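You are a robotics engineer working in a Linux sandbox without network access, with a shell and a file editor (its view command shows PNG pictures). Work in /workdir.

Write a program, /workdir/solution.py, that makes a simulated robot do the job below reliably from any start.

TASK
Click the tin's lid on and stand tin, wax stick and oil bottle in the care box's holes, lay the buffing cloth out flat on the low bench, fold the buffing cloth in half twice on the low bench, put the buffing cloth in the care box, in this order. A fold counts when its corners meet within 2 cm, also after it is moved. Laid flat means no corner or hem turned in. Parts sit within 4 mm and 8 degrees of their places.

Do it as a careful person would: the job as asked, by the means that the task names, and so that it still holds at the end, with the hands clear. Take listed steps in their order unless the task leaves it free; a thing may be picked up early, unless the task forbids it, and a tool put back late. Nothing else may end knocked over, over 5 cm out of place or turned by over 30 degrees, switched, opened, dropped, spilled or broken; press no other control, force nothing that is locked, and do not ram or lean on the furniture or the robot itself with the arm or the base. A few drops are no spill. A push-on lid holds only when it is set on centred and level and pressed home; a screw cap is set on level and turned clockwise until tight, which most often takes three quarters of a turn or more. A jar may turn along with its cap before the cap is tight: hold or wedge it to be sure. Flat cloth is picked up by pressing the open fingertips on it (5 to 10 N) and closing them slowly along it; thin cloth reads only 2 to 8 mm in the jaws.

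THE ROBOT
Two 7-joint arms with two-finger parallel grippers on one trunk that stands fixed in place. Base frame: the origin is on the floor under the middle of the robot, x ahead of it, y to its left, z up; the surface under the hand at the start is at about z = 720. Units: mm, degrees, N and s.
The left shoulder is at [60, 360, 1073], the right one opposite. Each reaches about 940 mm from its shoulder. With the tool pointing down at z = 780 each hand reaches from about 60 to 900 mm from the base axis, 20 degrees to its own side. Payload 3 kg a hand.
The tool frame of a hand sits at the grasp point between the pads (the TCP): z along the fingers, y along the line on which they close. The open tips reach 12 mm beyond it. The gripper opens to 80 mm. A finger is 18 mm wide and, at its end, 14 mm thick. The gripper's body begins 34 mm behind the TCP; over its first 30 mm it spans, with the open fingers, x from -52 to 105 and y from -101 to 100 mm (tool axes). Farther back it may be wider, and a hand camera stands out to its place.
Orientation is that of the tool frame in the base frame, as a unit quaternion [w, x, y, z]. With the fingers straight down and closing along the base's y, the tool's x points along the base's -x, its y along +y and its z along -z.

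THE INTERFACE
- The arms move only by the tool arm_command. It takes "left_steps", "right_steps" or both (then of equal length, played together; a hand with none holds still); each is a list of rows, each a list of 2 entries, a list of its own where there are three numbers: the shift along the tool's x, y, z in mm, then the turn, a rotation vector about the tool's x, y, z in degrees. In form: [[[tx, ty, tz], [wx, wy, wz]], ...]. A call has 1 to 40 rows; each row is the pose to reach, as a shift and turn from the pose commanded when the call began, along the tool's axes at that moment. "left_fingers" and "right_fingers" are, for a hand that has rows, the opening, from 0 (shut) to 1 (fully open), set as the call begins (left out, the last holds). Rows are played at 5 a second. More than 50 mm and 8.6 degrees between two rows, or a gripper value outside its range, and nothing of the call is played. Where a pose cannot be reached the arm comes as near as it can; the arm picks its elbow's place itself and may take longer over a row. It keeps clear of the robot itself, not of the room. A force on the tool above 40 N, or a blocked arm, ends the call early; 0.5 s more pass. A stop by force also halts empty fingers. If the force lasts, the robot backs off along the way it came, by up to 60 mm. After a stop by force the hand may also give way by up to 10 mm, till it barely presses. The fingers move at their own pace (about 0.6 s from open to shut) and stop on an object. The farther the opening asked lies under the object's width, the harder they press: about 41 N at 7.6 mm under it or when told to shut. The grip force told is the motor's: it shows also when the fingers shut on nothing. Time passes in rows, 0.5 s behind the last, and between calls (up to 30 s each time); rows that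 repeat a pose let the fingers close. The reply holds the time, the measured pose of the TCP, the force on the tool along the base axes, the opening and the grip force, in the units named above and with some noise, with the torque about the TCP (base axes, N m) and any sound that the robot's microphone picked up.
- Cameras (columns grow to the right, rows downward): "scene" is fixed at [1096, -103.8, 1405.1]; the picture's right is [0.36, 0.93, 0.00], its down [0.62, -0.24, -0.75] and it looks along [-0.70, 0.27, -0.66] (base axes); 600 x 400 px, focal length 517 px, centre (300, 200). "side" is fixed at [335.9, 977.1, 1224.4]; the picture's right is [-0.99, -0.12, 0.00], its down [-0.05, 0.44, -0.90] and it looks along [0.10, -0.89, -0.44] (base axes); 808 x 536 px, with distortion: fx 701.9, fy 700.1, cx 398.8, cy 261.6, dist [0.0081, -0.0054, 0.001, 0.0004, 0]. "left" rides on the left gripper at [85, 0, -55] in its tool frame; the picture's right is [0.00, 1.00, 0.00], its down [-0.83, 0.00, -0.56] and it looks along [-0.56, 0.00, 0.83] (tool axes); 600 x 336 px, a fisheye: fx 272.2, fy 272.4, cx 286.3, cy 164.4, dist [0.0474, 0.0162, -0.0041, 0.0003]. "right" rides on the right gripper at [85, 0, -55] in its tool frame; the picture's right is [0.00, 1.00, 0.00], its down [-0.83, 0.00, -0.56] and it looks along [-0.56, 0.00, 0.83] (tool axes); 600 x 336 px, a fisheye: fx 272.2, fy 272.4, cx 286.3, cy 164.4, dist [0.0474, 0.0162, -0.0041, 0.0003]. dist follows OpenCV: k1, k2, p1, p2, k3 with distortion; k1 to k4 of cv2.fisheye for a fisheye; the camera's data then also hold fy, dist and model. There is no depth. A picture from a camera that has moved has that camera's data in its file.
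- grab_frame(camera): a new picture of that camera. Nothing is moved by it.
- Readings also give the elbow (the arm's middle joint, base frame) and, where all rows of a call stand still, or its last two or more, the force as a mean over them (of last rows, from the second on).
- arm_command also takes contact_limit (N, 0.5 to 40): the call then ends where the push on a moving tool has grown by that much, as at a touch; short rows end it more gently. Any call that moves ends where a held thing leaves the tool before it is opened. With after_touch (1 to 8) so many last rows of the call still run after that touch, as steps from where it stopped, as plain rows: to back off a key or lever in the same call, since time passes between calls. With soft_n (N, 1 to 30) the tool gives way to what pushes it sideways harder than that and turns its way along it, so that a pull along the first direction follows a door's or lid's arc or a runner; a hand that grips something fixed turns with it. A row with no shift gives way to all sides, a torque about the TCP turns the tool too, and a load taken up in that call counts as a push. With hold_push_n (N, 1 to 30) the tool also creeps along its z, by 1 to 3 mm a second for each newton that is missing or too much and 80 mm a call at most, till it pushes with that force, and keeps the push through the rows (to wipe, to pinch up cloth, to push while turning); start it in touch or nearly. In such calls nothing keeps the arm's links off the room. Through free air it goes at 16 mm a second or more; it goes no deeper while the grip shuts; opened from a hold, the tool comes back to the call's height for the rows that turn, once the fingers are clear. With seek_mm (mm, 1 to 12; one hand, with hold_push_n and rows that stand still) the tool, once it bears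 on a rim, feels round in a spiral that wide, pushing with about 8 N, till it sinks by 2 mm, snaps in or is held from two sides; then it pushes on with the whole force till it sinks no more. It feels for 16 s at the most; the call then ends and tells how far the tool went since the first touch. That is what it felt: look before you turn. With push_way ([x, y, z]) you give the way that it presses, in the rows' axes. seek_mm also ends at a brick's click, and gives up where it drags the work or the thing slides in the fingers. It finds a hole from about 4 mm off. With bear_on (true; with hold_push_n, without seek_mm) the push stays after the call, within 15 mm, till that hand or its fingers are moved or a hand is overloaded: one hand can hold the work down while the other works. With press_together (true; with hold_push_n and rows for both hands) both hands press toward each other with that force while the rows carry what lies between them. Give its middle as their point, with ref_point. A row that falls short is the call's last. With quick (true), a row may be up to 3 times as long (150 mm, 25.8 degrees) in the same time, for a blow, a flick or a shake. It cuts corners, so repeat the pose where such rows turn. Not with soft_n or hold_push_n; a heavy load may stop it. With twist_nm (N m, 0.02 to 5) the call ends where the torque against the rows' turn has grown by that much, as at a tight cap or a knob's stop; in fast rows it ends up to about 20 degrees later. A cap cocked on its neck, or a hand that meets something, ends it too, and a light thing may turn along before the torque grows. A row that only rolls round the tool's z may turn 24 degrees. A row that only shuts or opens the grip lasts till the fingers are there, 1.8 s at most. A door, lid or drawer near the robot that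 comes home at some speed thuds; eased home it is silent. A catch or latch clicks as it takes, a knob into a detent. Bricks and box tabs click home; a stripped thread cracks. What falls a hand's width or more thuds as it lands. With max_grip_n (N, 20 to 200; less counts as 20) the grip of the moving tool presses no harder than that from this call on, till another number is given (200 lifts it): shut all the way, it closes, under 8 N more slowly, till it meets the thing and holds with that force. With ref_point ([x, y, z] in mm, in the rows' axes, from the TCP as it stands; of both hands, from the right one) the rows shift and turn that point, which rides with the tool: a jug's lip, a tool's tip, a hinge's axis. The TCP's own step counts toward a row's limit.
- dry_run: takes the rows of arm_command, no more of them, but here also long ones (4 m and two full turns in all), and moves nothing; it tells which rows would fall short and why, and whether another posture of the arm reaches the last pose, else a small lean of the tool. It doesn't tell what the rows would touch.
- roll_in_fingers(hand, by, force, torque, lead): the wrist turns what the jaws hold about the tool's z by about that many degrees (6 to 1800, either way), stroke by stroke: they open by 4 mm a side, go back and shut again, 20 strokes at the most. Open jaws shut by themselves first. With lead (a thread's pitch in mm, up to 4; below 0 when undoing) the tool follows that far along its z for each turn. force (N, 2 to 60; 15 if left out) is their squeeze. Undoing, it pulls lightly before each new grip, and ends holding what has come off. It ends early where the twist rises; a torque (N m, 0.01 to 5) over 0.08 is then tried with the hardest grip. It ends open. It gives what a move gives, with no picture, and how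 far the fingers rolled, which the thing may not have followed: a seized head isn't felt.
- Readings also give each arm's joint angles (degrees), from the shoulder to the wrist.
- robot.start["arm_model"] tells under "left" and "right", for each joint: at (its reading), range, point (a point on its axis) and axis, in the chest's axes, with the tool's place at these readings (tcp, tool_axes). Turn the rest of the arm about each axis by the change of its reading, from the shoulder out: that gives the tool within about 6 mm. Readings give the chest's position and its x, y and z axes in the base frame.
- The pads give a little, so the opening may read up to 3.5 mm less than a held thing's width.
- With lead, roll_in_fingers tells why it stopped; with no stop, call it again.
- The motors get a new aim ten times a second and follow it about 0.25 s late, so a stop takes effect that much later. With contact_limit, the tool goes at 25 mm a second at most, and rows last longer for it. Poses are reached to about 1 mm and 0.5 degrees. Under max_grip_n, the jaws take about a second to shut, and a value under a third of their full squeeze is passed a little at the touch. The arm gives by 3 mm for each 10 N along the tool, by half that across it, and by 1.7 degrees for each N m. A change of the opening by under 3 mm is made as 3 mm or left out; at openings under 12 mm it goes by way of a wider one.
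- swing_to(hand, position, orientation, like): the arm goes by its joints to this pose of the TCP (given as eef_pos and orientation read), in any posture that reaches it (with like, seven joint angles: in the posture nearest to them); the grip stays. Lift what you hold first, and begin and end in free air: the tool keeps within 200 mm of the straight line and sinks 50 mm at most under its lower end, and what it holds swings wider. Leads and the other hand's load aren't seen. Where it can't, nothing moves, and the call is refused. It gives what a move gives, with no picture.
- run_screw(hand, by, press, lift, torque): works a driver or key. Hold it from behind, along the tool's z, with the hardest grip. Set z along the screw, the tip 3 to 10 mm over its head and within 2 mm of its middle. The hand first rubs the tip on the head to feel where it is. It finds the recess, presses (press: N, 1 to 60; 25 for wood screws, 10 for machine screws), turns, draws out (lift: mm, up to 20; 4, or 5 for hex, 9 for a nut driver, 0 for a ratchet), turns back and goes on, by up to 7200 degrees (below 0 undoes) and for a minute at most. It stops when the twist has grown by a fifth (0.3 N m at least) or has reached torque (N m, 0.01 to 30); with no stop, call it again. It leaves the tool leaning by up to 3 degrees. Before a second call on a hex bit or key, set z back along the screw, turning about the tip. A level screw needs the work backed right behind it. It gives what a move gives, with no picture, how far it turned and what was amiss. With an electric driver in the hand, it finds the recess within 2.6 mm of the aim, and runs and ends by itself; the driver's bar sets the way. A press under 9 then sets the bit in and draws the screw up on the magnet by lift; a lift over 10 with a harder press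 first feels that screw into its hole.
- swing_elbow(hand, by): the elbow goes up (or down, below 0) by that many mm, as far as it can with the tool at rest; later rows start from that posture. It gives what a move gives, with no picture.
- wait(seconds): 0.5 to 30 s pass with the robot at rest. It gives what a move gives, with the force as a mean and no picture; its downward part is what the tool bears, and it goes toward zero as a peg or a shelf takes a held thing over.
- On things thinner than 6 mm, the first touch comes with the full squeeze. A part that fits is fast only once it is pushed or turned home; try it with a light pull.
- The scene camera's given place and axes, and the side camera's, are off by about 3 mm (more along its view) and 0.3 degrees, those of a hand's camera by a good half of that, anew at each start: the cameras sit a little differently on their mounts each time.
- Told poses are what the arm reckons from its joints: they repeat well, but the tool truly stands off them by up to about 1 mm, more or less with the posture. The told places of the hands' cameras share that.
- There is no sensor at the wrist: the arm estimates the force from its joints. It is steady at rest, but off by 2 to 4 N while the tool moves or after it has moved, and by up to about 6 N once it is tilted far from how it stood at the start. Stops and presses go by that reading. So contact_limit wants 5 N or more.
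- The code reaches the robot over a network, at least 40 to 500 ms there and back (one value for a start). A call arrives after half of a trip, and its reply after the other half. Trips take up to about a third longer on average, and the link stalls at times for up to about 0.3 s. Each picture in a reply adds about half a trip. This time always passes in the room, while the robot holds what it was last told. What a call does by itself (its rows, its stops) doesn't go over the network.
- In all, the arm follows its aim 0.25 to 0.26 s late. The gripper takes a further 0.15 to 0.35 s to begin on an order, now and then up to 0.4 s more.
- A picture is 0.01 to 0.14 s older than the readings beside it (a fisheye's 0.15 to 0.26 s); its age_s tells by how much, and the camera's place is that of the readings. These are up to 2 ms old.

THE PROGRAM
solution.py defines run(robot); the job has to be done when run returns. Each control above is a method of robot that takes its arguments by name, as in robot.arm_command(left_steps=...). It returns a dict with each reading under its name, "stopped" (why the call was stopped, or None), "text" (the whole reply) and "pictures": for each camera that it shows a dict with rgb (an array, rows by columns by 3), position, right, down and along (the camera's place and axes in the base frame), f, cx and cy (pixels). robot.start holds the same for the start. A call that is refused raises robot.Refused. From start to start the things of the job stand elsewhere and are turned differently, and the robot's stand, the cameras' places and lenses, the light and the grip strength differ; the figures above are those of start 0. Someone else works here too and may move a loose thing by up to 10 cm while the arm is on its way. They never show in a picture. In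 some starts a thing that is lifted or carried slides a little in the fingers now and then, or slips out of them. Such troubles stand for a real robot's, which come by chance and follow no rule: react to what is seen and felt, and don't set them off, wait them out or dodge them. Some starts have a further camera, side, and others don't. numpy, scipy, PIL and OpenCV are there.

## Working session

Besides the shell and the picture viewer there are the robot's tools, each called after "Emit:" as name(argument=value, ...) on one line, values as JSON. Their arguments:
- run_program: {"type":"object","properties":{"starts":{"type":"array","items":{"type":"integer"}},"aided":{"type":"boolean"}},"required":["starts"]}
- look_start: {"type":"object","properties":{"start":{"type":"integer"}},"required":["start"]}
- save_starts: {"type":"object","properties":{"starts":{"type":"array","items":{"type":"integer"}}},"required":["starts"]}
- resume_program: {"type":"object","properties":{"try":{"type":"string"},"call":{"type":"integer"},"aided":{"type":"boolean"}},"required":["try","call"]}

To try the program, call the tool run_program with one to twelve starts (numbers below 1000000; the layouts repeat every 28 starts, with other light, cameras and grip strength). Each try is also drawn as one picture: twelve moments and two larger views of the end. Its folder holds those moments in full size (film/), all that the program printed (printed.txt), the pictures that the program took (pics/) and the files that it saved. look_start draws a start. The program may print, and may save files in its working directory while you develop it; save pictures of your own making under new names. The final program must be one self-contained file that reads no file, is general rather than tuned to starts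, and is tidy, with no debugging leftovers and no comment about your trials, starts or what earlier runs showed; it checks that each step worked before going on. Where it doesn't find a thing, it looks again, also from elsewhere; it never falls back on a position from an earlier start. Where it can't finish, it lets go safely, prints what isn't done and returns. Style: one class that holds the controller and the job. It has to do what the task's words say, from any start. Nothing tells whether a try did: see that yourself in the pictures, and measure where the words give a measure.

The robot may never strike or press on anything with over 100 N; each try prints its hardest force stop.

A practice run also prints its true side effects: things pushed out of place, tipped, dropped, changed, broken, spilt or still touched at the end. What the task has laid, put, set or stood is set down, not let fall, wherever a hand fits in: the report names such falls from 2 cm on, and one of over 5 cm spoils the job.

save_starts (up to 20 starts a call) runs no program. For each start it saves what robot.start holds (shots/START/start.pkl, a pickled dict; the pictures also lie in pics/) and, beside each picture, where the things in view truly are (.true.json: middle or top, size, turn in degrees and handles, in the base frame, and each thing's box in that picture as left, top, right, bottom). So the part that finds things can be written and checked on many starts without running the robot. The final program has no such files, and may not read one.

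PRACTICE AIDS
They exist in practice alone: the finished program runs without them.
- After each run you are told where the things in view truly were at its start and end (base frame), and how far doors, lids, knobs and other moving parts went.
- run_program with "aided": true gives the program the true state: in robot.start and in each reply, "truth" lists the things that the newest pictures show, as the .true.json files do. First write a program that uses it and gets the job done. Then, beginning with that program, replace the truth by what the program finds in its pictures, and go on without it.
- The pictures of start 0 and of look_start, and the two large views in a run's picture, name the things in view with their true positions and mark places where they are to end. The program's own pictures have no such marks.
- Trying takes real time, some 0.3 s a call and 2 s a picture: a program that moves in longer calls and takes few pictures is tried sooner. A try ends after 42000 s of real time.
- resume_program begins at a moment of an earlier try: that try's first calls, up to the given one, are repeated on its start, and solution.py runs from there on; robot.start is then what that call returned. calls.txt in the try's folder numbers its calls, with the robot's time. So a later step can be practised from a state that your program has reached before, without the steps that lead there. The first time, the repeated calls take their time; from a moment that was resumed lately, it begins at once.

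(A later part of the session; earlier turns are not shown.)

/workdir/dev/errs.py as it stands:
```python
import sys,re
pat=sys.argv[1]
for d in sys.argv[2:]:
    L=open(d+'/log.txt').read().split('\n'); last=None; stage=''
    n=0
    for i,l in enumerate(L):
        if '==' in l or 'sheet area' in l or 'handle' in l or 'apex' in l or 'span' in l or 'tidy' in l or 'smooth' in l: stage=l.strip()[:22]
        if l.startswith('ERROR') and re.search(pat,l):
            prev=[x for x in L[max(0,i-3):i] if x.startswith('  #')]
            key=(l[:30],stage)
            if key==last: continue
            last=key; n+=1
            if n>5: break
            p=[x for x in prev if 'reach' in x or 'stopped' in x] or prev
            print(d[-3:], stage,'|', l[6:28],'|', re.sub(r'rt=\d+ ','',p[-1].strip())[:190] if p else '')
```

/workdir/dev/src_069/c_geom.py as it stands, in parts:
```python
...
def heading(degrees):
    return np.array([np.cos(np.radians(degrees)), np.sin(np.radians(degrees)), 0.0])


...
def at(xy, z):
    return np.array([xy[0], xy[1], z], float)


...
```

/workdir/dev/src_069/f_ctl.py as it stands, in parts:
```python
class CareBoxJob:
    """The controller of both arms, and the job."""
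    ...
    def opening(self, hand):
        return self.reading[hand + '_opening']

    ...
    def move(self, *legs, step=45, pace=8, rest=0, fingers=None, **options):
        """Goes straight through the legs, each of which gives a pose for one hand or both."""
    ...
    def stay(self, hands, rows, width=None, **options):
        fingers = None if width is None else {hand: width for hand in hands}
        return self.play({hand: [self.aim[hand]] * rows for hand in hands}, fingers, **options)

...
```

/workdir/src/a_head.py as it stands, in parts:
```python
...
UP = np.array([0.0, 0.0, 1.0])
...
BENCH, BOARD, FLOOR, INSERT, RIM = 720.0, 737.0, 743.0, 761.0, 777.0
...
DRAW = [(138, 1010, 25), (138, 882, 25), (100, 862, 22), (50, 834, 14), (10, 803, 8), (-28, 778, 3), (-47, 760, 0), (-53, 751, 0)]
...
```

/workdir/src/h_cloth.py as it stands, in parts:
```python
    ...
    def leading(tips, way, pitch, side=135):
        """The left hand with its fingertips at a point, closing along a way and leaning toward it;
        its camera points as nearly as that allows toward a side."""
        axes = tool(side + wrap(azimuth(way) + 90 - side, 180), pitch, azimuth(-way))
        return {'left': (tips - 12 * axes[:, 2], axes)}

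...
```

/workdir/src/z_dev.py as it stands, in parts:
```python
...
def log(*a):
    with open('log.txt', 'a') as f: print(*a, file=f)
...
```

```bash
cd /workdir; for d in runs/072_*; do grep -E '== (folded|grip|left behind|over|spread|spine|hanging|down)|^    (far|end) ' $d/log.txt | sed "s/^ */${d: -3} /" | sed -e 's/TRUE //; s/, /,/g; s/== //' | cut -c1-170; done | grep -v -E ' (far|end) ' | awk '!/grip|left behind/ {print} /grip|left behind/ {print substr($0,1,22)}' | paste -sd'\n' | head -120
```

```text
225 folded 350.0 [172. 348. 173. 362.] stray 6 open 0.49 top 735 sides [350,8,351,8] diag [352,349] z [2,6,1,1]
225 grip 40 2.9 spread
225 left behind 1.00 s
225 grip 44 3.4 spread
225 left behind 1.00 s
225 folded 350.0 [171. 357. 172. 362.] stray 4 open 0.50 top 734 sides [355,8,354,9] diag [358,351] z [6,6,1,1]
227 folded 350.0 [172. 352. 172. 363.] stray 3 open 0.50 top 733 sides [3,349,11,352] diag [349,352] z [3,1,1,8]
227 folded 350.0 [175. 353. 172. 362.] stray 5 open 0.51 top 735 sides [354,12,353,9] diag [359,348] z [1,3,1,1]
228 folded 350.0 [172. 349. 171. 360.] stray 5 open 0.51 top 735 sides [353,10,339,27] diag [358,335] z [1,5,1,1]
228 grip 40 1.8 spread
228 grip 44 4.5 spread
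228 left behind 0.99 s
230 folded 350.0 [173. 350. 170. 360.] stray 4 open 0.50 top 735 sides [9,348,10,353] diag [347,354] z [2,1,1,6]
230 grip 32 2.6 spread
230 left behind -1.00 
230 over spread 30 / 30 [[0,0,4],[-10,20,17],[-10,24,1],[-4,30,7]] top 759
230 folded 175.0 [179. 167. 170. 175.] stray 7 spread 30 / 31 [[0,0,3],[-12,23,14],[-10,24,1],[-5,30,7]] top 747
230 spread 1.4
230 spine 48 [5.0,3.6] spread 29 / 31 [[0,0,5],[-14,18,26],[-5,23,1],[0,29,9]] top 758
230 spine 56 [7.3,4.0] spread 26 / 30 [[0,0,5],[-17,7,26],[-7,20,1],[-4,26,8]] top 759
230 folded 350.0 [173. 344. 171. 359.] stray 5 open 0.51 top 733 sides [350,11,332,24] diag [343,339] z [1,1,1,1]
230 grip 40 2.6 spread
230 left behind 1.00 s
230 grip 44 2.6 spread
230 left behind 1.00 s
230 grip 36 2.6 spread
230 left behind -1.00 
230 over spread 34 / 34 [[0,0,4],[13,31,3],[11,22,1],[14,20,19]] top 757
230 folded 175.0 [179. 170. 164. 159.] stray 23 spread 34 / 34 [[0,0,4],[13,31,2],[11,22,1],[13,21,19]] top 750
230 spread 23.1
230 spine 48 [5.6,4.0] spread 34 / 34 [[0,0,4],[13,31,2],[11,22,1],[9,24,19]] top 759
230 spine 56 [7.9,4.3] spread 36 / 36 [[0,0,4],[9,35,2],[9,25,1],[1,24,19]] top 761
230 hanging [6.9,4.0] spread 35 / 69 [[0,0,167],[-14,12,174],[-11,-22,130],[14,3,189]] top 1038
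230 down spread 54 / 56 [[0,0,32],[-16,10,24],[25,-23,25],[-23,1,41]] top 785
230 folded 175.0 [176. 164. 178. 170.] stray 21 spread 53 / 55 [[0,0,32],[-16,11,24],[24,-23,25],[-23,1,42]] top 766
230 spread 44.9
230 folded 350.0 [171. 349. 173. 361.] stray 5 open 0.49 top 734 sides [348,7,352,11] diag [347,353] z [2,1,2,5]
230 grip 32 2.6 spread
230 left behind -1.00 
230 over spread 14 / 14 [[0,0,1],[-7,5,9],[5,11,9],[6,9,6]] top 746
230 folded 175.0 [176. 172. 175. 172.] stray 4 spread 15 / 15 [[0,0,1],[-8,5,6],[5,11,4],[6,9,3]] top 746
230 spread 2.8
230 spine 48 [12.5,3.3] spread 15 / 15 [[0,0,1],[-7,3,7],[5,10,7],[7,8,6]] top 752
230 spine 56 [7.3,4.0] spread 25 / 25 [[0,0,1],[-17,-8,6],[-2,-2,5],[2,8,9]] top 759
232 folded 350.0 [171. 353. 171. 362.] stray 5 open 0.50 top 736 sides [11,352,11,355] diag [353,355] z [2,1,1,3]
234 folded 350.0 [175. 352. 173. 361.] stray 3 open 0.51 top 733 sides [6,355,8,353] diag [355,353] z [2,1,1,8]
234 grip 32 2.6 spread
234 left behind -1.00 
234 over spread 53 / 53 [[0,0,7],[-51,-14,6],[-11,5,1],[-13,9,7]] top 768
234 folded 175.0 [177. 185. 166. 171.] stray 8 spread 53 / 53 [[0,0,6],[-51,-15,6],[-11,4,1],[-13,8,7]] top 760
234 spread 17.8
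234 spine 48 [3.5,4.5] spread 57 / 57 [[0,0,7],[-57,-3,6],[-6,2,1],[-7,5,7]] top 759
234 spine 56 [4.5,4.2] spread 63 / 63 [[0,0,8],[-59,5,7],[3,-3,1],[-2,3,7]] top 760
234 folded 350.0 [172. 353. 176. 362.] stray 4 open 0.50 top 740 sides [19,354,12,348] diag [348,354] z [1,4,5,1]
234 grip 40 2.6 spread
234 left behind -1.00 
234 over spread 19 / 24 [[0,0,1],[5,18,4],[12,12,3],[-5,4,18]] top 757
234 folded 175.0 [180. 176. 171. 171.] stray 7 spread 20 / 22 [[0,0,1],[6,19,5],[13,13,4],[-4,5,16]] top 761
234 spread 9.6
234 spine 48 [5.4,7.0] spread 23 / 26 [[0,0,1],[6,18,5],[13,12,4],[-9,7,16]] top 757
234 hanging [5.1,6.7] spread 31 / 41 [[0,0,140],[3,14,140],[21,13,143],[28,14,167]] top 1032
235 folded 350.0 [171. 351. 170. 357.] stray 4 open 0.50 top 734 sides [6,354,7,349] diag [355,348] z [1,6,4,1]
235 folded 350.0 [173. 350. 171. 358.] stray 4 open 0.50 top 734 sides [337,26,353,7] diag [353,338] z [1,1,1,4]
235 grip 32 1.8 spread
235 grip 44 1.9 spread
238 folded 350.0 [171. 350. 171. 362.] stray 4 open 0.50 top 735 sides [9,348,15,355] diag [349,354] z [2,1,1,1]
238 folded 350.0 [173. 348. 169. 359.] stray 6 open 0.49 top 734 sides [10,350,7,352] diag [357,345] z [1,3,4,1]
238 grip 40 2.2 spread
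238 left behind 1.00 s
238 grip 44 2.6 spread
238 left behind -1.00 
238 over spread 51 / 51 [[0,0,9],[-17,-34,3],[-24,17,4],[-25,14,1]] top 768
238 folded 175.0 [171. 184. 154. 154.] stray 30 spread 78 / 78 [[0,0,13],[-5,-49,1],[-27,26,8],[-27,21,1]] top 765
238 folded 350.0 [172. 350. 173. 360.] stray 4 open 0.50 top 732 sides [350,10,350,5] diag [351,349] z [7,10,1,3]
239 folded 350.0 [173. 351. 171. 362.] stray 4 open 0.50 top 737 sides [10,349,13,353] diag [348,354] z [2,1,1,5]
239 grip 40 2.6 spread
239 left behind -1.00 
239 over spread 57 / 57 [[0,0,5],[0,48,20],[7,44,1],[13,55,6]] top 756
239 folded 175.0 [181. 167. 174. 168.] stray 10 spread 56 / 56 [[0,0,4],[-2,48,6],[7,44,1],[13,54,6]] top 744
239 spread 1.4
239 spine 48 [4.5,3.5] spread 55 / 55 [[0,0,4],[-9,47,7],[2,44,1],[7,55,6]] top 758
239 spine 56 [7.7,8.0] spread 55 / 55 [[0,0,4],[-15,43,6],[1,43,1],[2,55,6]] top 759
239 hanging [7.4,7.0] spread 35 / 39 [[0,0,167],[20,29,181],[-7,22,154],[-1,33,158]] top 1038
239 down spread 15 / 16 [[0,0,27],[-15,3,30],[-4,-2,24],[-1,5,26]] top 783
239 folded 175.0 [176. 166. 177. 172.] stray 10 spread 15 / 16 [[0,0,27],[-15,3,30],[-3,0,24],[-1,7,26]] top 763
239 spread 0.7
241 folded 350.0 [173. 352. 172. 363.] stray 3 open 0.50 top 736 sides [11,348,14,354] diag [347,355] z [1,1,1,6]
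241 grip 32 2.5 spread
241 left behind -1.00 
241 over spread 21 / 23 [[0,0,4],[-11,-5,16],[-16,6,1],[-8,16,7]] top 758
241 folded 175.0 [181. 164. 175. 171.] stray 11 spread 17 / 17 [[0,0,4],[-11,0,10],[-15,5,1],[-7,15,7]] top 757
241 spread 17.9
241 spine 48 [4.8,6.0] spread 20 / 20 [[0,0,6],[-20,0,9],[-11,-2,1],[-4,8,7]] top 760
241 hanging [4.7,4.6] spread 14 / 29 [[0,0,141],[1,3,162],[-11,3,136],[-4,13,141]] top 1036
241 folded 350.0 [172. 346. 169. 360.] stray 7 open 0.50 top 736 sides [346,32,345,12] diag [353,339] z [1,1,4,6]
241 grip 40 2.6 spread
241 left behind -1.00 
241 over spread 97 / 97 [[0,0,3],[12,27,1],[23,58,11],[-32,-22,3]] top 771
241 folded 175.0 [181. 165. 169. 179.] stray 9 spread 98 / 99 [[0,0,4],[12,27,1],[23,59,11],[-33,-22,3]] top 747
241 spread 1.4
241 spine 48 [4.8,3.4] spread 98 / 98 [[0,0,4],[10,22,1],[22,53,9],[-35,-27,3]] top 756
241 spine 56 [5.0,7.0] spread 100 / 100 [[0,0,4],[23,35,1],[28,36,3],[-42,-36,3]] top 758
241 hanging [5.0,6.9] spread 71 / 90 [[0,0,166],[-27,0,139],[-6,13,145],[-9,-58,201]] top 1038
244 folded 350.0 [169. 350. 174. 365.] stray 5 open 0.50 top 737 sides [30,351,11,349] diag [349,352] z [1,1,2,1]
244 folded 350.0 [175. 351. 172. 365.] stray 4 open 0.50 top 733 sides [352,6,350,7] diag [351,351] z [1,1,5,1]
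247 folded 350.0 [174. 352. 173. 364.] stray 4 open 0.52 top 737 sides [14,346,17,356] diag [347,355] z [1,1,1,1]
```

```bash
cd /workdir; cat src/c_geom.py src/c_geom2.py; grep -n "def " src/e_sheet.py src/d_see.py src/g_rigid.py | cut -c1-120
```

```text
def unit(v):
    return np.asarray(v, float) / np.linalg.norm(v)


def turn(axis, degrees):
    return Rotation.from_rotvec(unit(axis) * degrees, degrees=True).as_matrix()


def heading(degrees):
    return np.array([np.cos(np.radians(degrees)), np.sin(np.radians(degrees)), 0.0])


def azimuth(v):
    return np.degrees(np.arctan2(v[1], v[0]))


def wrap(degrees, period=360):
    return (degrees + period / 2) % period - period / 2


def angle_between(a, b):
    return np.degrees(Rotation.from_matrix(a.T @ b).magnitude())


def at(xy, z):
    return np.array([xy[0], xy[1], z], float)


def tool(camera_side, lean=0.0, toward=None):
    """Fingers down with the camera toward an azimuth; the tips then lean toward another (default: the same)."""
    down = np.column_stack([heading(camera_side), heading(camera_side - 90), -UP])
    return turn(heading((camera_side if toward is None else toward) - 90), lean) @ down


def project(picture, points):
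    """Pixels (column, row) of points in a hand camera's fisheye picture."""
    axes = np.array([picture['right'], picture['down'], picture['along']], np.float32)
    c = (points - picture['position']).astype(np.float32) @ axes.T
    r = np.hypot(c[..., 0], c[..., 1]) + 1e-6
    t = np.arctan2(r, c[..., 2])
    k1, k2, k3, k4 = (float(k) for k in picture['dist'])
    t2 = t * t
    s = t * (1 + t2 * (k1 + t2 * (k2 + t2 * (k3 + t2 * k4)))) / r
    return np.stack([picture['cx'] + picture['f'] * c[..., 0] * s, picture['cy'] + picture['fy'] * c[..., 1] * s], -1)


def sample(image, pixels):
    return cv2.remap(image, pixels.astype(np.float32), None, cv2.INTER_LINEAR)


def grid(low, high, z, step):
    """Points of a level plane; rows run along x and columns along y."""
    x, y = np.meshgrid(np.arange(low[0], high[0], step), np.arange(low[1], high[1], step), indexing='ij')
    return np.stack([x, y, np.full(x.shape, float(z))], -1)


def twist(hand, position, axes):
    """Splits a tool's turn into its lean (a rotation vector) and its camera's azimuth, unwound as the wrist needs."""
    normal = np.cross(-UP, axes[:, 2])
    lean = normal / max(np.linalg.norm(normal), 1e-9) * np.degrees(np.arccos(np.clip(-axes[2, 2], -1, 1)))
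    side = azimuth(Rotation.from_rotvec(-lean, degrees=True).apply(axes[:, 0]))
    middle = wrist_middle(hand, position)
    return lean, middle + wrap(side - middle)


def wrist_middle(hand, position):
    """The camera's azimuth with the last joint in the middle of its range."""
    return azimuth(position[:2] - SHOULDER[hand]) + (135 if hand == 'left' else 225)


def extension(hand, pose):
    """How far the wrist stands from the shoulder; the arm works well from about 230 to 710 mm."""
    back = pose[0] - 207 * pose[1][:, 2] - at(SHOULDER[hand], 1073)
    along = back @ pose[1][:, 2]
    return np.hypot(along, np.linalg.norm(back - along * pose[1][:, 2]) - 88)


def at_ease(hand, pose):
    return 230 < extension(hand, pose) < 712 and abs(twist(hand, *pose)[1] - wrist_middle(hand, pose[0])) < 150


def rows_needed(hand, start, end, step, pace):
    (lean0, side0), (lean1, side1) = twist(hand, *start), twist(hand, *end)
    degrees = np.linalg.norm(lean1 - lean0) + abs(side1 - side0)
    return max(1, int(np.ceil(max(np.linalg.norm(end[0] - start[0]) / step, degrees / pace))))


def between(hand, start, end, count):
    (lean0, side0), (lean1, side1) = twist(hand, *start), twist(hand, *end)
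    return [(start[0] + t * (end[0] - start[0]),
             Rotation.from_rotvec(lean0 + t * (lean1 - lean0), degrees=True).as_matrix()
             @ tool(side0 + t * (side1 - side0))) for t in np.arange(1, count + 1) / count]


def raised(pose, by):
    return pose[0] + by * UP, pose[1]


def hand_gap(pose, opening, points):
    """The least distance between some points and the hand, which is taken as a few boxes."""
    half = opening / 2
    boxes = np.array([[(-23, 0, -100), (23, 101, -34)], [(-52, 0, -84), (-22, 17, -44)],
                      [(72, 0, -85), (112, 22, -47)], [(-55, 0, -280), (55, 55, -100)],
                      [(-9, half, -12), (9, half + 14, 12)], [(-11, half, -34), (11, half + 27, -12)]])
    local = (points - pose[0]) @ pose[1]
    local[:, 1] = abs(local[:, 1])
    beyond = np.maximum(np.maximum(boxes[:, :1] - local, local - boxes[:, 1:]), 0)
    return np.linalg.norm(beyond, axis=2).min()
src/e_sheet.py:3:def largest_patch(mask):
src/e_sheet.py:13:def cloth_outline(pictures, middle, reach, step, z=BENCH + 2):
src/e_sheet.py:21:def area(outline):
src/e_sheet.py:25:def corner(outline, toward):
src/e_sheet.py:41:def hems_meeting(outline, toward):
src/e_sheet.py:58:def corner_spread(outline, toward):
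src/e_sheet.py:66:def quad(outline):
src/e_sheet.py:74:def sides(corners):
src/e_sheet.py:79:def taut(hang, travel):
src/e_sheet.py:84:def lowest_sight(picture):
src/e_sheet.py:93:def meeting(origins, sights):
src/d_see.py:3:def tint(rgb):
src/d_see.py:9:def bench_tint(picture):
src/d_see.py:19:def prepare(picture, white, pose, opening, load=None):
src/d_see.py:32:def evidence(picture, colour):
src/d_see.py:49:def surface(name, step):
src/d_see.py:73:def height(name):
src/d_see.py:77:def radius(name):
src/d_see.py:81:def outside(name, pose, step=4):
src/d_see.py:85:def tilt(pose):
src/d_see.py:89:def terrain(box, points):
src/d_see.py:101:def squat(name):
src/d_see.py:105:def matcher(name, pictures, step, others=None, box=None, above=0):
src/d_see.py:122:    def rate(middles, axes):
src/d_see.py:143:def climb(rate, middle, axes, spread, rounds=14, count=50):
src/d_see.py:160:def search(name, pictures, box, others):
src/d_see.py:188:def shades(picture):
src/d_see.py:193:def spot_box(picture):
src/d_see.py:214:def box_edges():
src/d_see.py:228:def fit_box(pictures, box):
src/d_see.py:233:    def contrasts(v, images, width):
src/g_rigid.py:4:    def in_box(self, x, y, z):
src/g_rigid.py:7:    def seat(self, name):
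src/g_rigid.py:10:    def in_hole(self, name, pose):
src/g_rigid.py:13:    def find_box(self):
src/g_rigid.py:34:    def box_in_place(self, picture):
src/g_rigid.py:40:    def survey(self, names, around=None):
src/g_rigid.py:60:    def find(self, name):
src/g_rigid.py:71:    def confirm(self, name, picture):
src/g_rigid.py:86:    def obstacles(self, name, pose, ground):
src/g_rigid.py:95:    def choose(self, hand, name, poses, width, ground, before=(), enough=8):
src/g_rigid.py:107:    def grip_poses(self, name, lean=0):
src/g_rigid.py:121:    def ground_under(self, name):
src/g_rigid.py:124:    def pick(self, hand, name, grip):
src/g_rigid.py:148:    def holding_at(self, middle, axes):
src/g_rigid.py:152:    def carry(self, pose, over=0):
src/g_rigid.py:163:    def release(self, spare=20):
src/g_rigid.py:169:    def set_down(self, pose):
src/g_rigid.py:178:    def free_spots(self, name):
src/g_rigid.py:185:    def resting_poses(self, name, grip, lean, sides):
src/g_rigid.py:199:    def stand_up(self, name, make_room=True):
src/g_rigid.py:228:    def standing(self, name, firmly=False):
src/g_rigid.py:239:    def take(self, name):
src/g_rigid.py:247:    def put_aside(self):
src/g_rigid.py:260:    def over_tin(self, axes):
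src/g_rigid.py:265:    def press_lid(self, home):
src/g_rigid.py:282:    def close_tin(self):
src/g_rigid.py:305:    def over_hole(self, name):
src/g_rigid.py:318:    def stow(self, name):
```

```bash
cd /workdir; python dev/errs.py 'stopped in|no longer|missed|not caught|swing|not found|moved|fingers' runs/072_* | cut -c1-250; grep -n -m1 -B9 'ERROR an arm fell short' runs/072_start228/log.txt | cut -c1-330
```

```text
225 apex [492. 380. 722.]  | (attempt) swing it fou | #144 picture left overlook
225 handle [526. 310.] tak | the lowest corner of t | #887 r t=1537.4 n=3  at [ 482.  244. 1034.] err [-1.  -0.3 -0.6] 0.0 F [ 3.  2. -1.] op 79.6 J [28, 28, 21, 108, 122, 53, -150]
227  | the stick is not in th | #100 l t=138.7 n=3  at [735.  25. 734.] err [ 0.1  0.1 -0.1] 0.0 F [ 0. -1.  1.] op 0.0 J [21, 66, 8, 65, -10, 50, -5]
227  | stopped in row 4 (left | #188 l t=249.7 n=10  at [595. 166. 885.] err [22.9 80.5 29.2] 0.3 F [ 0.  0. -0.] op 0.0 J [13, 19, 7, 123, -4, 38, 8] stopped in row 4 (left hand): the held thing left the tool; the command
227  | the bottle is no longe | #272 picture left pick t[435, 85, 760]/0 l[435, 85, 775]/0 s[509, 86, 774]/0 b[710, 172, 738]/90
228 tidy [411. 242.] short | stopped in row 15 (lef | #733 l t=1323.8 n=15  at [422. 224. 750.] err [-0.6  0.5 13.5] 0.3 F [0. 1. 1.] op 71.7 J [15, 22, 2, 154, -13, 4, -13] stopped in row 15 (left hand): the force on the tool passed its limit 
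228 tidy [429. 213.] short | stopped in row 15 (lef | #744 l t=1339.7 n=15  at [422. 226. 750.] err [-0.6  0.3 13.7] 0.3 F [-0. -0.  1.] op 72.6 J [7, 22, 6, 153, -30, 5, 0] stopped in row 15 (left hand): the force on the tool passed its limit 
228 tidy [428. 214.] short | stopped in row 15 (lef | #757 l t=1359.2 n=15  at [423. 223. 748.] err [ 1.6 -2.2 12. ] 2.8 F [0. 0. 2.] op 72.0 J [-1, 24, 13, 153, -30, 5, -4] stopped in row 15 (left hand): the force on the tool passed its limit 
228 tidy [430. 210.] short | stopped in row 15 (lef | #770 l t=1378.0 n=15  at [423. 226. 750.] err [ 0.1  1.2 13.9] 0.2 F [1. 0. 1.] op 74.1 J [7, 23, 7, 153, -32, 5, 1] stopped in row 15 (left hand): the force on the tool passed its limit at 
228 tidy [428. 213.] short | stopped in row 15 (lef | #783 l t=1396.9 n=15  at [423. 224. 750.] err [ 0.8 -1.1 13.7] 0.3 F [1. 2. 2.] op 71.1 J [7, 23, 7, 153, -31, 5, 0] stopped in row 15 (left hand): the force on the tool passed its limit at 
232 handle [466. 356.] tak | stopped in row 1 (left | #378 l t=827.3 n=2  at [484. 366. 734.] err [  0.1   0.  -18. ] 0.0 F [-3.  1. 12.] op 2.8 J [5, 28, -3, 147, 13, 5, -156] stopped in row 1 (left hand): the force on the tool passed its limi
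234 tidy [407. 113.] short | stopped in row 14 (lef | #639 l t=1158.2 n=14  at [409. 121. 749.] err [-0.  -0.  13.4] 0.1 F [-0.  0.  1.] op 50.9 J [11, 26, 16, 146, -39, 11, 12] stopped in row 14 (left hand): the force on the tool passed its li
234 tidy [408. 113.] short | stopped in row 14 (lef | #652 l t=1178.3 n=14  at [410. 120. 749.] err [ 0.5  0.2 12.8] 0.5 F [-0.  0.  1.] op 50.6 J [36, 24, -1, 148, 6, 7, -22] stopped in row 14 (left hand): the force on the tool passed its limi
234 tidy [408. 114.] short | stopped in row 14 (lef | #663 l t=1194.4 n=14  at [409. 120. 749.] err [-0.3  0.2 13.3] 0.3 F [1. 0. 0.] op 49.0 J [32, 24, 2, 148, -5, 8, -12] stopped in row 14 (left hand): the force on the tool passed its limit a
234 tidy [408. 113.] short | stopped in row 14 (lef | #674 l t=1210.5 n=14  at [410. 120. 749.] err [ 0.3  0.4 13.3] 0.2 F [-0.  0.  1.] op 47.4 J [26, 25, 5, 148, -16, 8, -5] stopped in row 14 (left hand): the force on the tool passed its limi
234 tidy [408. 112.] short | stopped in row 14 (lef | #685 l t=1226.5 n=14  at [410. 120. 750.] err [ 0.7  0.4 13.5] 0.3 F [-1. -1.  1.] op 49.9 J [19, 25, 9, 147, -28, 9, 4] stopped in row 14 (left hand): the force on the tool passed its limit
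235 == folded 350.0 [171.  | stopped in row 1 (left | #361 l t=724.4 n=2  at [366. 254. 734.] err [  0.1   0.  -18.4] 0.1 F [-3. -1.  6.] op 4.3 J [24, 24, -5, 165, -3, -14, -68] stopped in row 1 (left hand): the force on the tool passed its li
235 == grip 44 1.9 TRUE sp | stopped in row 2 (left | #650 l t=1338.8 n=2  at [368. 259. 750.] err [ 0.   0.  -2.7] 0.1 F [-2.  0. -1.] op 1.9 J [9, 22, -6, 154, -94, -2, 8] stopped in row 2 (left hand): the held thing left the tool; the comman
235 apex [574. 337. 722.]  | the cloth is no longer | #730 picture left look_at_hems
238  | the open tin was not f | #102 picture left survey t[667, 70, 737]/0 l[438, 138, 743]/0 s[495, 138, 768]/0 b[550, 138, 783]/0
238 handle [628. 316.] tak | stopped in row 15 (rig | #530 l t=919.5 n=19  at [ 805.  554. 1131.] err [-68.7 -47.5  53.9] 5.3 F [1. 0. 0.] op 2.2 J [0, 30, -20, 75, 12, 57, -125] stopped in row 15 (right hand): the held thing left the tool; the
238 handle [515. 405.] tak | the cloth was missed | #549 l t=956.0 n=2  at [510. 414. 751.] err [-0.7  0.2 -2.7] 0.2 F [ 1.  1. -0.] op 0.0 J [-8, 26, 1, 143, -1, 11, -100]
238 handle [446. 376.] tak | the cloth was missed | #563 l t=979.1 n=2  at [441. 420. 750.] err [-1.8  0.1 -3.4] 0.3 F [2. 0. 1.] op 0.0 J [-4, 22, -2, 155, 10, 3, -105]
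241  | the open tin has been  | #24 picture left pick t[422, 27, 754]/0 l[488, 38, 743]/0 s[545, 38, 768]/0 b[600, 38, 783]/0
241 tidy [413. 111.] short | stopped in row 14 (lef | #702 l t=1302.5 n=14  at [415. 115. 749.] err [ 0.1  0.5 13.3] 0.3 F [-0. -3. -1.] op 43.7 J [16, 26, 12, 146, -30, 10, 7] stopped in row 14 (left hand): the force on the tool passed its lim
241 tidy [416. 109.] short | stopped in row 14 (lef | #715 l t=1323.8 n=14  at [416. 117. 749.] err [ 1.6  1.3 13. ] 0.3 F [-0.  1.  3.] op 43.7 J [36, 25, -1, 147, 5, 8, -21] stopped in row 14 (left hand): the force on the tool passed its limi
241 tidy [414. 110.] short | stopped in row 14 (lef | #726 l t=1340.5 n=14  at [416. 114. 750.] err [ 1.   0.7 13.8] 0.3 F [-0. -1. -0.] op 43.7 J [32, 25, 1, 147, -4, 9, -12] stopped in row 14 (left hand): the force on the tool passed its limi
241 tidy [415. 110.] short | stopped in row 14 (lef | #737 l t=1357.2 n=14  at [415. 113. 749.] err [ 0.3  0.3 13.3] 0.2 F [ 2. -1. -0.] op 44.0 J [28, 25, 4, 147, -13, 8, -5] stopped in row 14 (left hand): the force on the tool passed its limi
244  | stopped in row 5 (left | #104 l t=153.0 n=21  at [727. 131. 844.] err [-45.  18.  65.] 88.0 F [-2.  1.  1.] op 0.0 J [-3, 51, 23, 80, 4, 60, -112] stopped in row 5 (left hand): the held thing left the tool; the comm
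244 handle [521. 360.] tak | (attempt) park it foun | #629 r t=1094.7 n=2  at [ 464.  486. 1063.] err [ 0.2 -0.2  0.5] 0.0 F [2. 0. 0.] op 60.1 J [59, 79, 24, 30, 0, -6, 67]
244 sheet area 0.60 [288.  | the cloth is no longer | #719 picture right look_at_hems
244 sheet area 0.60 [289.  | the cloth is no longer | #728 picture right look_at_hems
247 tidy [456. 200.] short | stopped in row 16 (lef | #470 l t=830.2 n=16  at [469. 197. 749.] err [ 0.5  0.1 13.1] 0.2 F [ 2. -1.  1.] op 43.9 J [18, 26, 2, 145, -7, 9, -9] stopped in row 16 (left hand): the force on the tool passed its limit 
247 tidy [455. 201.] short | stopped in row 16 (lef | #481 l t=847.0 n=16  at [469. 198. 749.] err [ 0.5  0.2 12.8] 0.2 F [1. 1. 2.] op 43.9 J [10, 26, 7, 145, -18, 10, -1] stopped in row 16 (left hand): the force on the tool passed its limit a
247 tidy [458. 200.] short | stopped in row 16 (lef | #492 l t=863.9 n=16  at [469. 197. 749.] err [-0.2  0.8 12.7] 0.3 F [1. 3. 3.] op 43.9 J [4, 27, 12, 144, -28, 11, 7] stopped in row 16 (left hand): the force on the tool passed its limit at
247 tidy [455. 202.] short | stopped in row 16 (lef | #505 l t=883.3 n=16  at [469. 197. 749.] err [ 0.4  0.5 12.9] 0.2 F [1. 2. 4.] op 43.9 J [5, 27, 11, 144, -27, 11, 6] stopped in row 16 (left hand): the force on the tool passed its limit at
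247 tidy [457. 200.] short | stopped in row 16 (lef | #518 l t=903.0 n=16  at [470. 197. 749.] err [ 1.2  0.9 12.8] 0.6 F [ 1. -2.  4.] op 43.9 J [7, 26, 10, 144, -24, 11, 4] stopped in row 16 (left hand): the force on the tool passed its limit
222-  #184 r t=288.2 rt=994 n=11  at [ 430. -100. 1020.] err [-0.4 -0.3 -0.4] 0.1 F [-2. -0. -0.] op 60.0 J [83, -18, -47, 140, -16, 54, -32]  
223-  #184 l t=288.2 rt=994 n=11  at [ 460.  690. 1151.] err [ 0.  -0.5  0.6] 0.2 F [-0. -0. -0.] op 80.1 J [10, -12, -46, 116, -9, 72, -93]  
224-  #185 r t=290.7 rt=999 n=1 swing at [ 501.  -49. 1000.] err [-0.6  0.7 -0.2] 0.1 F [-1. -2.  2.] op 60.0 J [22, 4, 14, 126, -1, 51, -44]  
225-  #186 l t=293.2 rt=1004 n=1 swing at [476. 703. 999.] err [-0.1 -0.3 -0.6] 0.2 F [ 0. -1.  1.] op 80.1 J [-50, 3, 11, 126, -1, 51, -69]  
226-  #187 l t=296.6 rt=1009 n=14  at [ 521.  291. 1099.] err [ 0.1 -0.2  2.2] 0.4 F [ 2. -0. -1.] op 80.1 J [-29, -14, 46, 127, -24, 74, -65]  
227-  #188 picture left overlook 
228-     cloth [[558, 178, 753], [306, 235, 730], [611, 249, 738], [649, 328, 723]] top 756.0 open 0.34
229-  #189 l t=298.3 rt=1013 n=1 swing at [ 521.  292. 1099.] err [-0.2  0.2 -0.1] 0.2 F [ 2. -1. -1.] op 80.1 J [-2, -10, 21, 126, -29, 76, -61]  
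230-  #190 l t=299.7 rt=1016 n=6  at [ 494.  170. 1099.] err [ 4.4 18.3  0.1] 0.2 F [ 2. -1. -2.] op 80.1 J [5, -3, 29, 118, -26, 86, -49]  {'left hand out of reach, approached as far as the arm can': 'row 4 (row 4: the arm would meet the other arm; short by 19.0 mm and 0.0 degrees)'}
231:ERROR an arm fell short
```

View /workdir/start0/pics/000_scene.png

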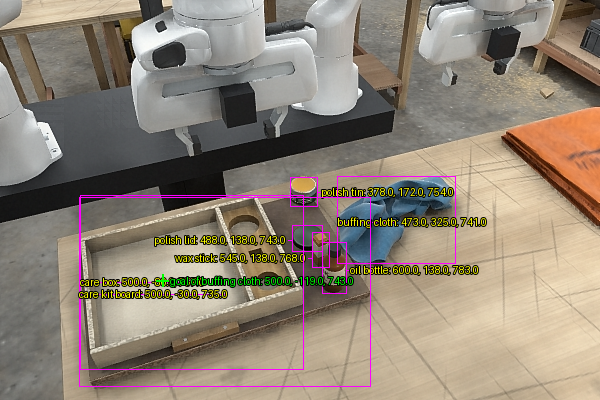

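```bash
cd /workdir
cat dev/x1.py dev/xb.sh dev/xr.sh dev/build.sh; cat src/e_sheet.py; sed -n 1,40p dev/kin.py
```

```text
def snap(job, note, hands=('left',)):
    for hand in hands: job.picture(hand)
    log('  == %s' % note, [job.opening(h) for h in SHOULDER], dev_rel(), '#%d' % DEV.n)
def run(robot):
    job, s = resumed(robot)
    try: plan(job)
    except Exception: log('FATAL', traceback.format_exc()[-700:])
def KK(): return np.array(true('cloth')['own_corners'], float)
def limit(s):
    def enough():
        if time.time() - DEV.t > s: raise TimeoutError('time')
    DEV.enough = enough
def packet(job):
    job.picture('left'); return job.see_folded(at(KK().mean(0) - (80, 80, 0), BENCH + 5), 175)
#!/bin/bash
# xb.sh 'python body of plan(job)'
cd /workdir; printf 'def plan(job):\n    %s\n' "$1" > dev/plan.py; dev/build.sh dev/known.py dev/x1.py dev/plan.py
#!/bin/bash
cd /workdir; for d in $(ls -d runs/* | tail -${1:-1}); do echo $d; grep -E -A${2:-0} "  == |FATAL|ERROR" $d/log.txt | grep -v '^--' | sed -e 's/TRUE spread//' -e 's/  == //' | cut -c1-150; done
#!/bin/bash
# usage: build.sh main.py   (dev build)
cd /workdir; cat src/[a-y]_*.py src/z_dev.py "$@" > solution.py; python -m py_compile solution.py


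def largest_patch(mask):
    """The pixels (column, row) round the largest patch of a mask."""
    mask = cv2.morphologyEx(mask.astype(np.uint8), cv2.MORPH_OPEN, np.ones((3, 3), np.uint8))
    contours = cv2.findContours(mask, cv2.RETR_EXTERNAL, cv2.CHAIN_APPROX_NONE)[0]
    contour = max(contours, key=cv2.contourArea, default=None)
    if contour is None or cv2.contourArea(contour) < 300:
        raise RuntimeError('the cloth is not to be seen')
    return contour[:, 0]


def cloth_outline(pictures, middle, reach, step, z=BENCH + 2):
    """The outline of the cloth on a level plane, within some reach of a point. Later pictures count for more."""
    plane = grid(middle[:2] - reach, middle[:2] + reach, z, step)
    votes = sum(3 ** k * sample(evidence(picture, 'cloth'), project(picture, plane)) for k, picture in enumerate(pictures))
    columns, rows = largest_patch(votes > 0).T
    return plane[rows, columns]


def area(outline):
    return cv2.contourArea(outline[:, :2].astype(np.float32))


def corner(outline, toward):
    """The point of an outline that sticks out most toward an azimuth, and whether it is a clean right angle."""
    around = np.roll(outline, -np.argmax(outline @ heading(toward)), 0)
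    tip, hems, offsets = around[0], [], []
    for side in (around, around[::-1]):
        distance = np.linalg.norm(side - tip, axis=1)
        points = side[np.argmax(distance > 10):np.argmax(distance > 55)]
        if len(points) < 5:
            return SimpleNamespace(point=tip, clean=False)
        hem = unit(points[-3:].mean(0) - points[:3].mean(0))
        hems.append(hem)
        offsets.append(abs(np.cross(points - tip, hem)[:, 2]).max())
    log('    corner', tip[:2].round(), 'angle %.0f' % np.degrees(np.arccos(hems[0] @ hems[1])), np.round(offsets, 1))  #D
    return SimpleNamespace(point=tip, clean=abs(hems[0] @ hems[1]) < 0.3 and max(offsets) < 7)


def hems_meeting(outline, toward):
    """Where the hems of a corner would meet, the way out along its diagonal, and how far the cloth ends short of that."""
    around = np.roll(outline, -np.argmax(outline @ heading(toward)), 0)
    middles, hems = [], []
    for side in (around, around[::-1]):
        distance = np.linalg.norm(side - around[0], axis=1)
        points = side[np.argmax(distance > 45):np.argmax(distance > 110)]
        if len(points) < 10:
            return None
        middles.append(points.mean(0))
        hems.append(unit(points[:len(points) // 2].mean(0) - points[len(points) // 2:].mean(0)))
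    if abs(hems[0] @ hems[1]) > 0.3:
        return None
    point, out = meeting(np.array(middles), np.array(hems))[0], unit(hems[0] + hems[1])
    return SimpleNamespace(point=point, out=out, short=((point - outline) @ out).min())


def corner_spread(outline, toward):
    """How far apart the corners of the plies lie; they make steps where the outline sticks out toward an azimuth."""
    tip = outline[np.argmax(outline @ heading(toward))]
    near = outline[np.linalg.norm(outline - tip, axis=1) < 45]
    first, last = (near[np.argmax(near @ heading(toward + side))] for side in (-31, 31))
    return np.linalg.norm(first - last)


def quad(outline):
    """The four corners of a sheet (near right, near left, far left, far right), and how far its hems stray."""
    yaw = wrap(cv2.minAreaRect(outline[:, :2].astype(np.float32))[2], 90)
    corners = np.array([outline[np.argmax(outline @ heading(yaw + side))] for side in (225, 135, 45, 315)])
    polygon = corners[:, :2].astype(np.float32)
    return corners, max(abs(cv2.pointPolygonTest(polygon, (float(x), float(y)), True)) for x, y, _ in outline[::3])


def sides(corners):
    """Lengths of the near, left, far and right sides."""
    return np.linalg.norm(np.roll(corners, -1, 0) - corners, axis=1)


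def taut(hang, travel):
    """The way down that keeps a hanging cloth taut, level at first and steep at last: height over the end, distance to it."""
    return [(t * (hang + 15), t * t * travel) for t in np.linspace(1, 0, 7)]


def lowest_sight(picture):
    """The line of sight to the lowest tip of the hanging cloth."""
    pixels = largest_patch(evidence(picture, 'cloth') > 0)
    matrix = np.array([[picture['f'], 0, picture['cx']], [0, picture['fy'], picture['cy']], [0, 0, 1]])
    flat = cv2.fisheye.undistortPoints(pixels[None].astype(float), matrix, np.array(picture['dist'], float))[0]
    sights = flat @ np.array([picture['right'], picture['down']]) + picture['along']
    return unit(sights[np.argmin(sights[:, 2] / np.hypot(sights[:, 0], sights[:, 1]))])


def meeting(origins, sights):
    """The point nearest to some lines, and how far it is off them."""
    across = np.eye(3) - np.einsum('ij,ik->ijk', sights, sights)
    point = np.linalg.solve(across.sum(0), np.einsum('ijk,ik->j', across, origins))
    return point, np.linalg.norm(np.einsum('ijk,ik->ij', across, point - origins), axis=1).max()
import numpy as np, pickle
from scipy.spatial.transform import Rotation as Rot
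d=pickle.load(open('/workdir/shots/0/start.pkl','rb'))
CH=np.array([0,0,1073.0])
DOWN = np.diag([-1.0, 1.0, -1.0])
def rz(d): return Rot.from_euler('z', d, degrees=True).as_matrix()
def ry(d): return Rot.from_euler('y', d, degrees=True).as_matrix()
def rx(d): return Rot.from_euler('x', d, degrees=True).as_matrix()
def rod(a,t):
    K=np.array([[0,-a[2],a[1]],[a[2],0,-a[0]],[-a[1],a[0],0]]); return np.eye(3)+np.sin(t)*K+(1-np.cos(t))*K@K
class Arm:
    def __init__(s,h):
        m=d['arm_model'][h]; s.q0=np.array(m['at']); s.lim=np.array(m['range']); s.P=np.array(m['point']); s.A=np.array(m['axis']); s.A/=np.linalg.norm(s.A,axis=1)[:,None]
        s.tcp=np.array(m['tcp']); s.R0=Rot.from_matrix(np.array(m['tool_axes']).T).as_matrix()
    def fk(s,q):
        R=np.eye(3); t=np.zeros(3); P=[];A=[]
        for i in range(7):
            p=R@s.P[i]+t; a=R@s.A[i]; P.append(p+CH);A.append(a)
            Q=rod(a,np.radians(q[i]-s.q0[i])); R=Q@R; t=Q@(t-p)+p
        return R@s.tcp+t+CH,R@s.R0,np.array(P),np.array(A)
    def ik(s,p,R,q,it=60,w=0.02):
        q=np.array(q,float)
        mid=s.lim.mean(1); half=(s.lim[:,1]-s.lim[:,0])/2
        for k in range(it):
            p0,R0,P,A=s.fk(q)
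            e=np.r_[p-p0,200*Rot.from_matrix(R@R0.T).as_rotvec()]
            if k>3 and np.linalg.norm(e)<0.1: break
            J=np.vstack([np.cross(A,p0-P).T,200*A.T])
            u=(q-mid)/half
            W=np.diag(np.clip(1-u**8,0.01,1))
            Ji=W@J.T@np.linalg.inv(J@W@J.T+100*np.eye(6))
            dq=Ji@e+(np.eye(7)-Ji@J)@(-w*u**5)*(k<it-15)
            dq*=min(1,0.2/max(np.abs(dq).max(),1e-9))
            q=np.clip(q+np.degrees(dq),s.lim[:,0],s.lim[:,1])
        p0,R0,P,A=s.fk(q)
        return q,np.linalg.norm(p-p0),np.degrees(Rot.from_matrix(R@R0.T).magnitude())
    def move(s,q,p,R,verbose=True,name=''):
        p=np.array(p,float); p0,R0,_,_=s.fk(q); rv=Rot.from_matrix(R0.T@R).as_rotvec()
        n=int(max(np.linalg.norm(p-p0)/40,np.degrees(np.linalg.norm(rv))/8))+1; worst=0; zmin=1e9
        for t in np.arange(1,n+1)/n:
```

```bash
cd /workdir; cat > dev/tipgeo.py <<'E'
def run(robot):
    job = CareBoxJob(robot); p = at((640, 520), BENCH); way = heading(0)
    job.move(job.leading(p + 60 * UP, way, 0))
    for W in (32,):
        for roll in (0, 2, 4, 8, 14, -4, -8, -14):
            for F in (8, 20):
                pose = job.leading(p + (2 + (W / 2 + 14) * abs(np.sin(np.radians(roll)))) * UP, way, -roll)
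                job.move(pose, fingers={'left': W}, rest=2)
                job.stay(['left'], 10, hold_push_n=F)
                q, R = job.pose('left'); tip = q + 12 * R[:, 2]; s = abs(R[2, 1])
                log('  == W', W, 'roll', roll, 'F', F, 'tipz %.2f sin %.4f' % (tip[2] - BENCH, s), 'op', job.opening('left'), np.round(job.reading['left_contact_force']))
    job.move(job.leading(p + 2 * UP, way, 0), fingers={'left': 60}, rest=2); job.stay(['left'], 6, hold_push_n=8)
    t = job.reading['clock']; job.stay(['left'], 2, 0, hold_push_n=8); log('  == shut', job.reading['clock'] - t, job.reading['text'])
    job.move(job.leading(p + 20 * UP, way, 0), fingers={'left': 60}, rest=2)
    t = job.reading['clock']; job.stay(['left'], 2, 0); log('  == shut free', job.reading['clock'] - t, job.opening('left'))
E
dev/build.sh dev/tipgeo.py
```

```text
(no output)
```

Emit:
run_program(starts=[0], aided=true)

```text
start 0: the program crashed; ended at 75 s after 34 calls; force stops 1, the hardest at 55 N; side effects: none; picture: runs/073_start0/film.png
truly, at the start (base frame, mm): polish tin middle [378.0, 172.0, 754.0], turned -50.0 degrees; wax stick middle [545.0, 138.0, 768.0], turned -82.0 degrees; oil bottle middle [600.0, 138.0, 783.0], turned -90.0 degrees; polish lid middle [488.0, 138.0, 743.0], turned -90.0 degrees; buffing cloth middle [473.0, 325.0, 741.0], its own corners [[433.0, 428.0, 721.0], [475.0, 312.0, 721.0], [546.0, 234.0, 721.0], [396.0, 324.0, 721.0]], 22% lying open; low bench top [633.0, 340.0, 720.0], turned -90.0 degrees; care box top [500.0, -119.0, 743.0], turned -90.0 degrees; care box middle [500.0, -80.0, 757.0], turned -90.0 degrees; care kit board middle [500.0, -30.0, 735.0], turned -90.0 degrees
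truly, at the end (base frame, mm): polish tin middle [378.0, 172.0, 754.0], turned -50.0 degrees; wax stick middle [545.0, 138.0, 768.0], turned -82.0 degrees; oil bottle middle [600.0, 138.0, 783.0], turned -90.0 degrees; polish lid middle [488.0, 138.0, 743.0], turned -90.0 degrees; buffing cloth middle [473.0, 325.0, 741.0], its own corners [[433.0, 428.0, 721.0], [475.0, 312.0, 721.0], [546.0, 234.0, 721.0], [396.0, 324.0, 721.0]], 22% lying open; low bench top [633.0, 340.0, 720.0], turned -90.0 degrees; care box top [500.0, -119.0, 743.0], turned -90.0 degrees; folded orange t-shirt middle [526.0, 803.0, 729.0], turned -91.0 degrees; folded orange t-shirt middle [520.0, 811.0, 749.0], turned -89.0 degrees; care box middle [500.0, -80.0, 757.0], turned -90.0 degrees; care kit board middle [500.0, -30.0, 735.0], turned -90.0 degrees; orange t-shirt middle [825.0, 819.0, 763.0], its own corners (two of the hem, then the upper outer ends) [[734.0, 795.0, 723.0], [830.0, 830.0, 722.0], [737.0, 709.0, 729.0], [757.0, 876.0, 721.0]], the middle of its top edge [928.0, 787.0, 722.0], 12% lying open
Traceback (most recent call last):
  File "solution.py", line 1790, in run
    job.move(job.leading(p + 2 * UP, way, 0), fingers={'left': 60}, rest=2); job.stay(['left'], 6, hold_push_n=8)
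    ~~~~~~~~^^^^^^^^^^^^^^^^^^^^^^^^^^^^^^^^^^^^^^^^^^^^^^^^^^^^^^^^^^^^^^^
  File "solution.py", line 595, in move
    return self.play({hand: path[1:] + path[-1:] * rest for hand, path in paths.items()}, fingers, **options)
           ~~~~~~~~~^^^^^^^^^^^^^^^^^^^^^^^^^^^^^^^^^^^^^^^^^^^^^^^^^^^^^^^^^^^^^^^^^^^^^^^^^^^^^^^^^^^^^^^^^
  File "solution.py", line 584, in play
    raise RuntimeError(stopped or 'an arm fell short')
RuntimeError: stopped in row 3 (left hand): the force on the tool passed its limit at 55 N (the readings are from after the stop); the commanded pose is now the measured one
```

```bash
cd /workdir; grep '==' runs/073_start0/log.txt | cut -c1-120
```

```text
  == W 32 roll 0 F 8 tipz 0.90 sin 0.0000 op 31.9 [-3. -1.  8.]
  == W 32 roll 0 F 20 tipz 0.90 sin 0.0000 op 31.9 [-8. -1. 21.]
  == W 32 roll 2 F 8 tipz 1.71 sin 0.0325 op 31.7 [-0.  3.  8.]
  == W 32 roll 2 F 20 tipz 1.50 sin 0.0212 op 32.5 [-6. -0. 20.]
  == W 32 roll 4 F 8 tipz 3.14 sin 0.0777 op 31.9 [-2. -4.  9.]
  == W 32 roll 4 F 20 tipz 2.73 sin 0.0650 op 32.5 [-8. -7. 19.]
  == W 32 roll 8 F 8 tipz 5.13 sin 0.1453 op 31.7 [-3. -6.  7.]
  == W 32 roll 8 F 20 tipz 4.70 sin 0.1284 op 32.3 [-8. -4. 20.]
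  == W 32 roll 14 F 8 tipz 8.09 sin 0.2538 op 31.7 [-2. -1.  8.]
  == W 32 roll 14 F 20 tipz 7.63 sin 0.2318 op 32.3 [-10.  -0.  17.]
  == W 32 roll -4 F 8 tipz 1.81 sin 0.0410 op 31.4 [-2.  1.  8.]
  == W 32 roll -4 F 20 tipz 2.52 sin 0.0565 op 31.0 [-8.  2. 20.]
  == W 32 roll -8 F 8 tipz 5.34 sin 0.1537 op 31.7 [-0.  7.  8.]
  == W 32 roll -8 F 20 tipz 4.69 sin 0.1243 op 31.2 [-3.  3. 21.]
  == W 32 roll -14 F 8 tipz 8.59 sin 0.2524 op 31.7 [2. 5. 8.]
  == W 32 roll -14 F 20 tipz 7.72 sin 0.2289 op 31.0 [-2.  1. 22.]
```

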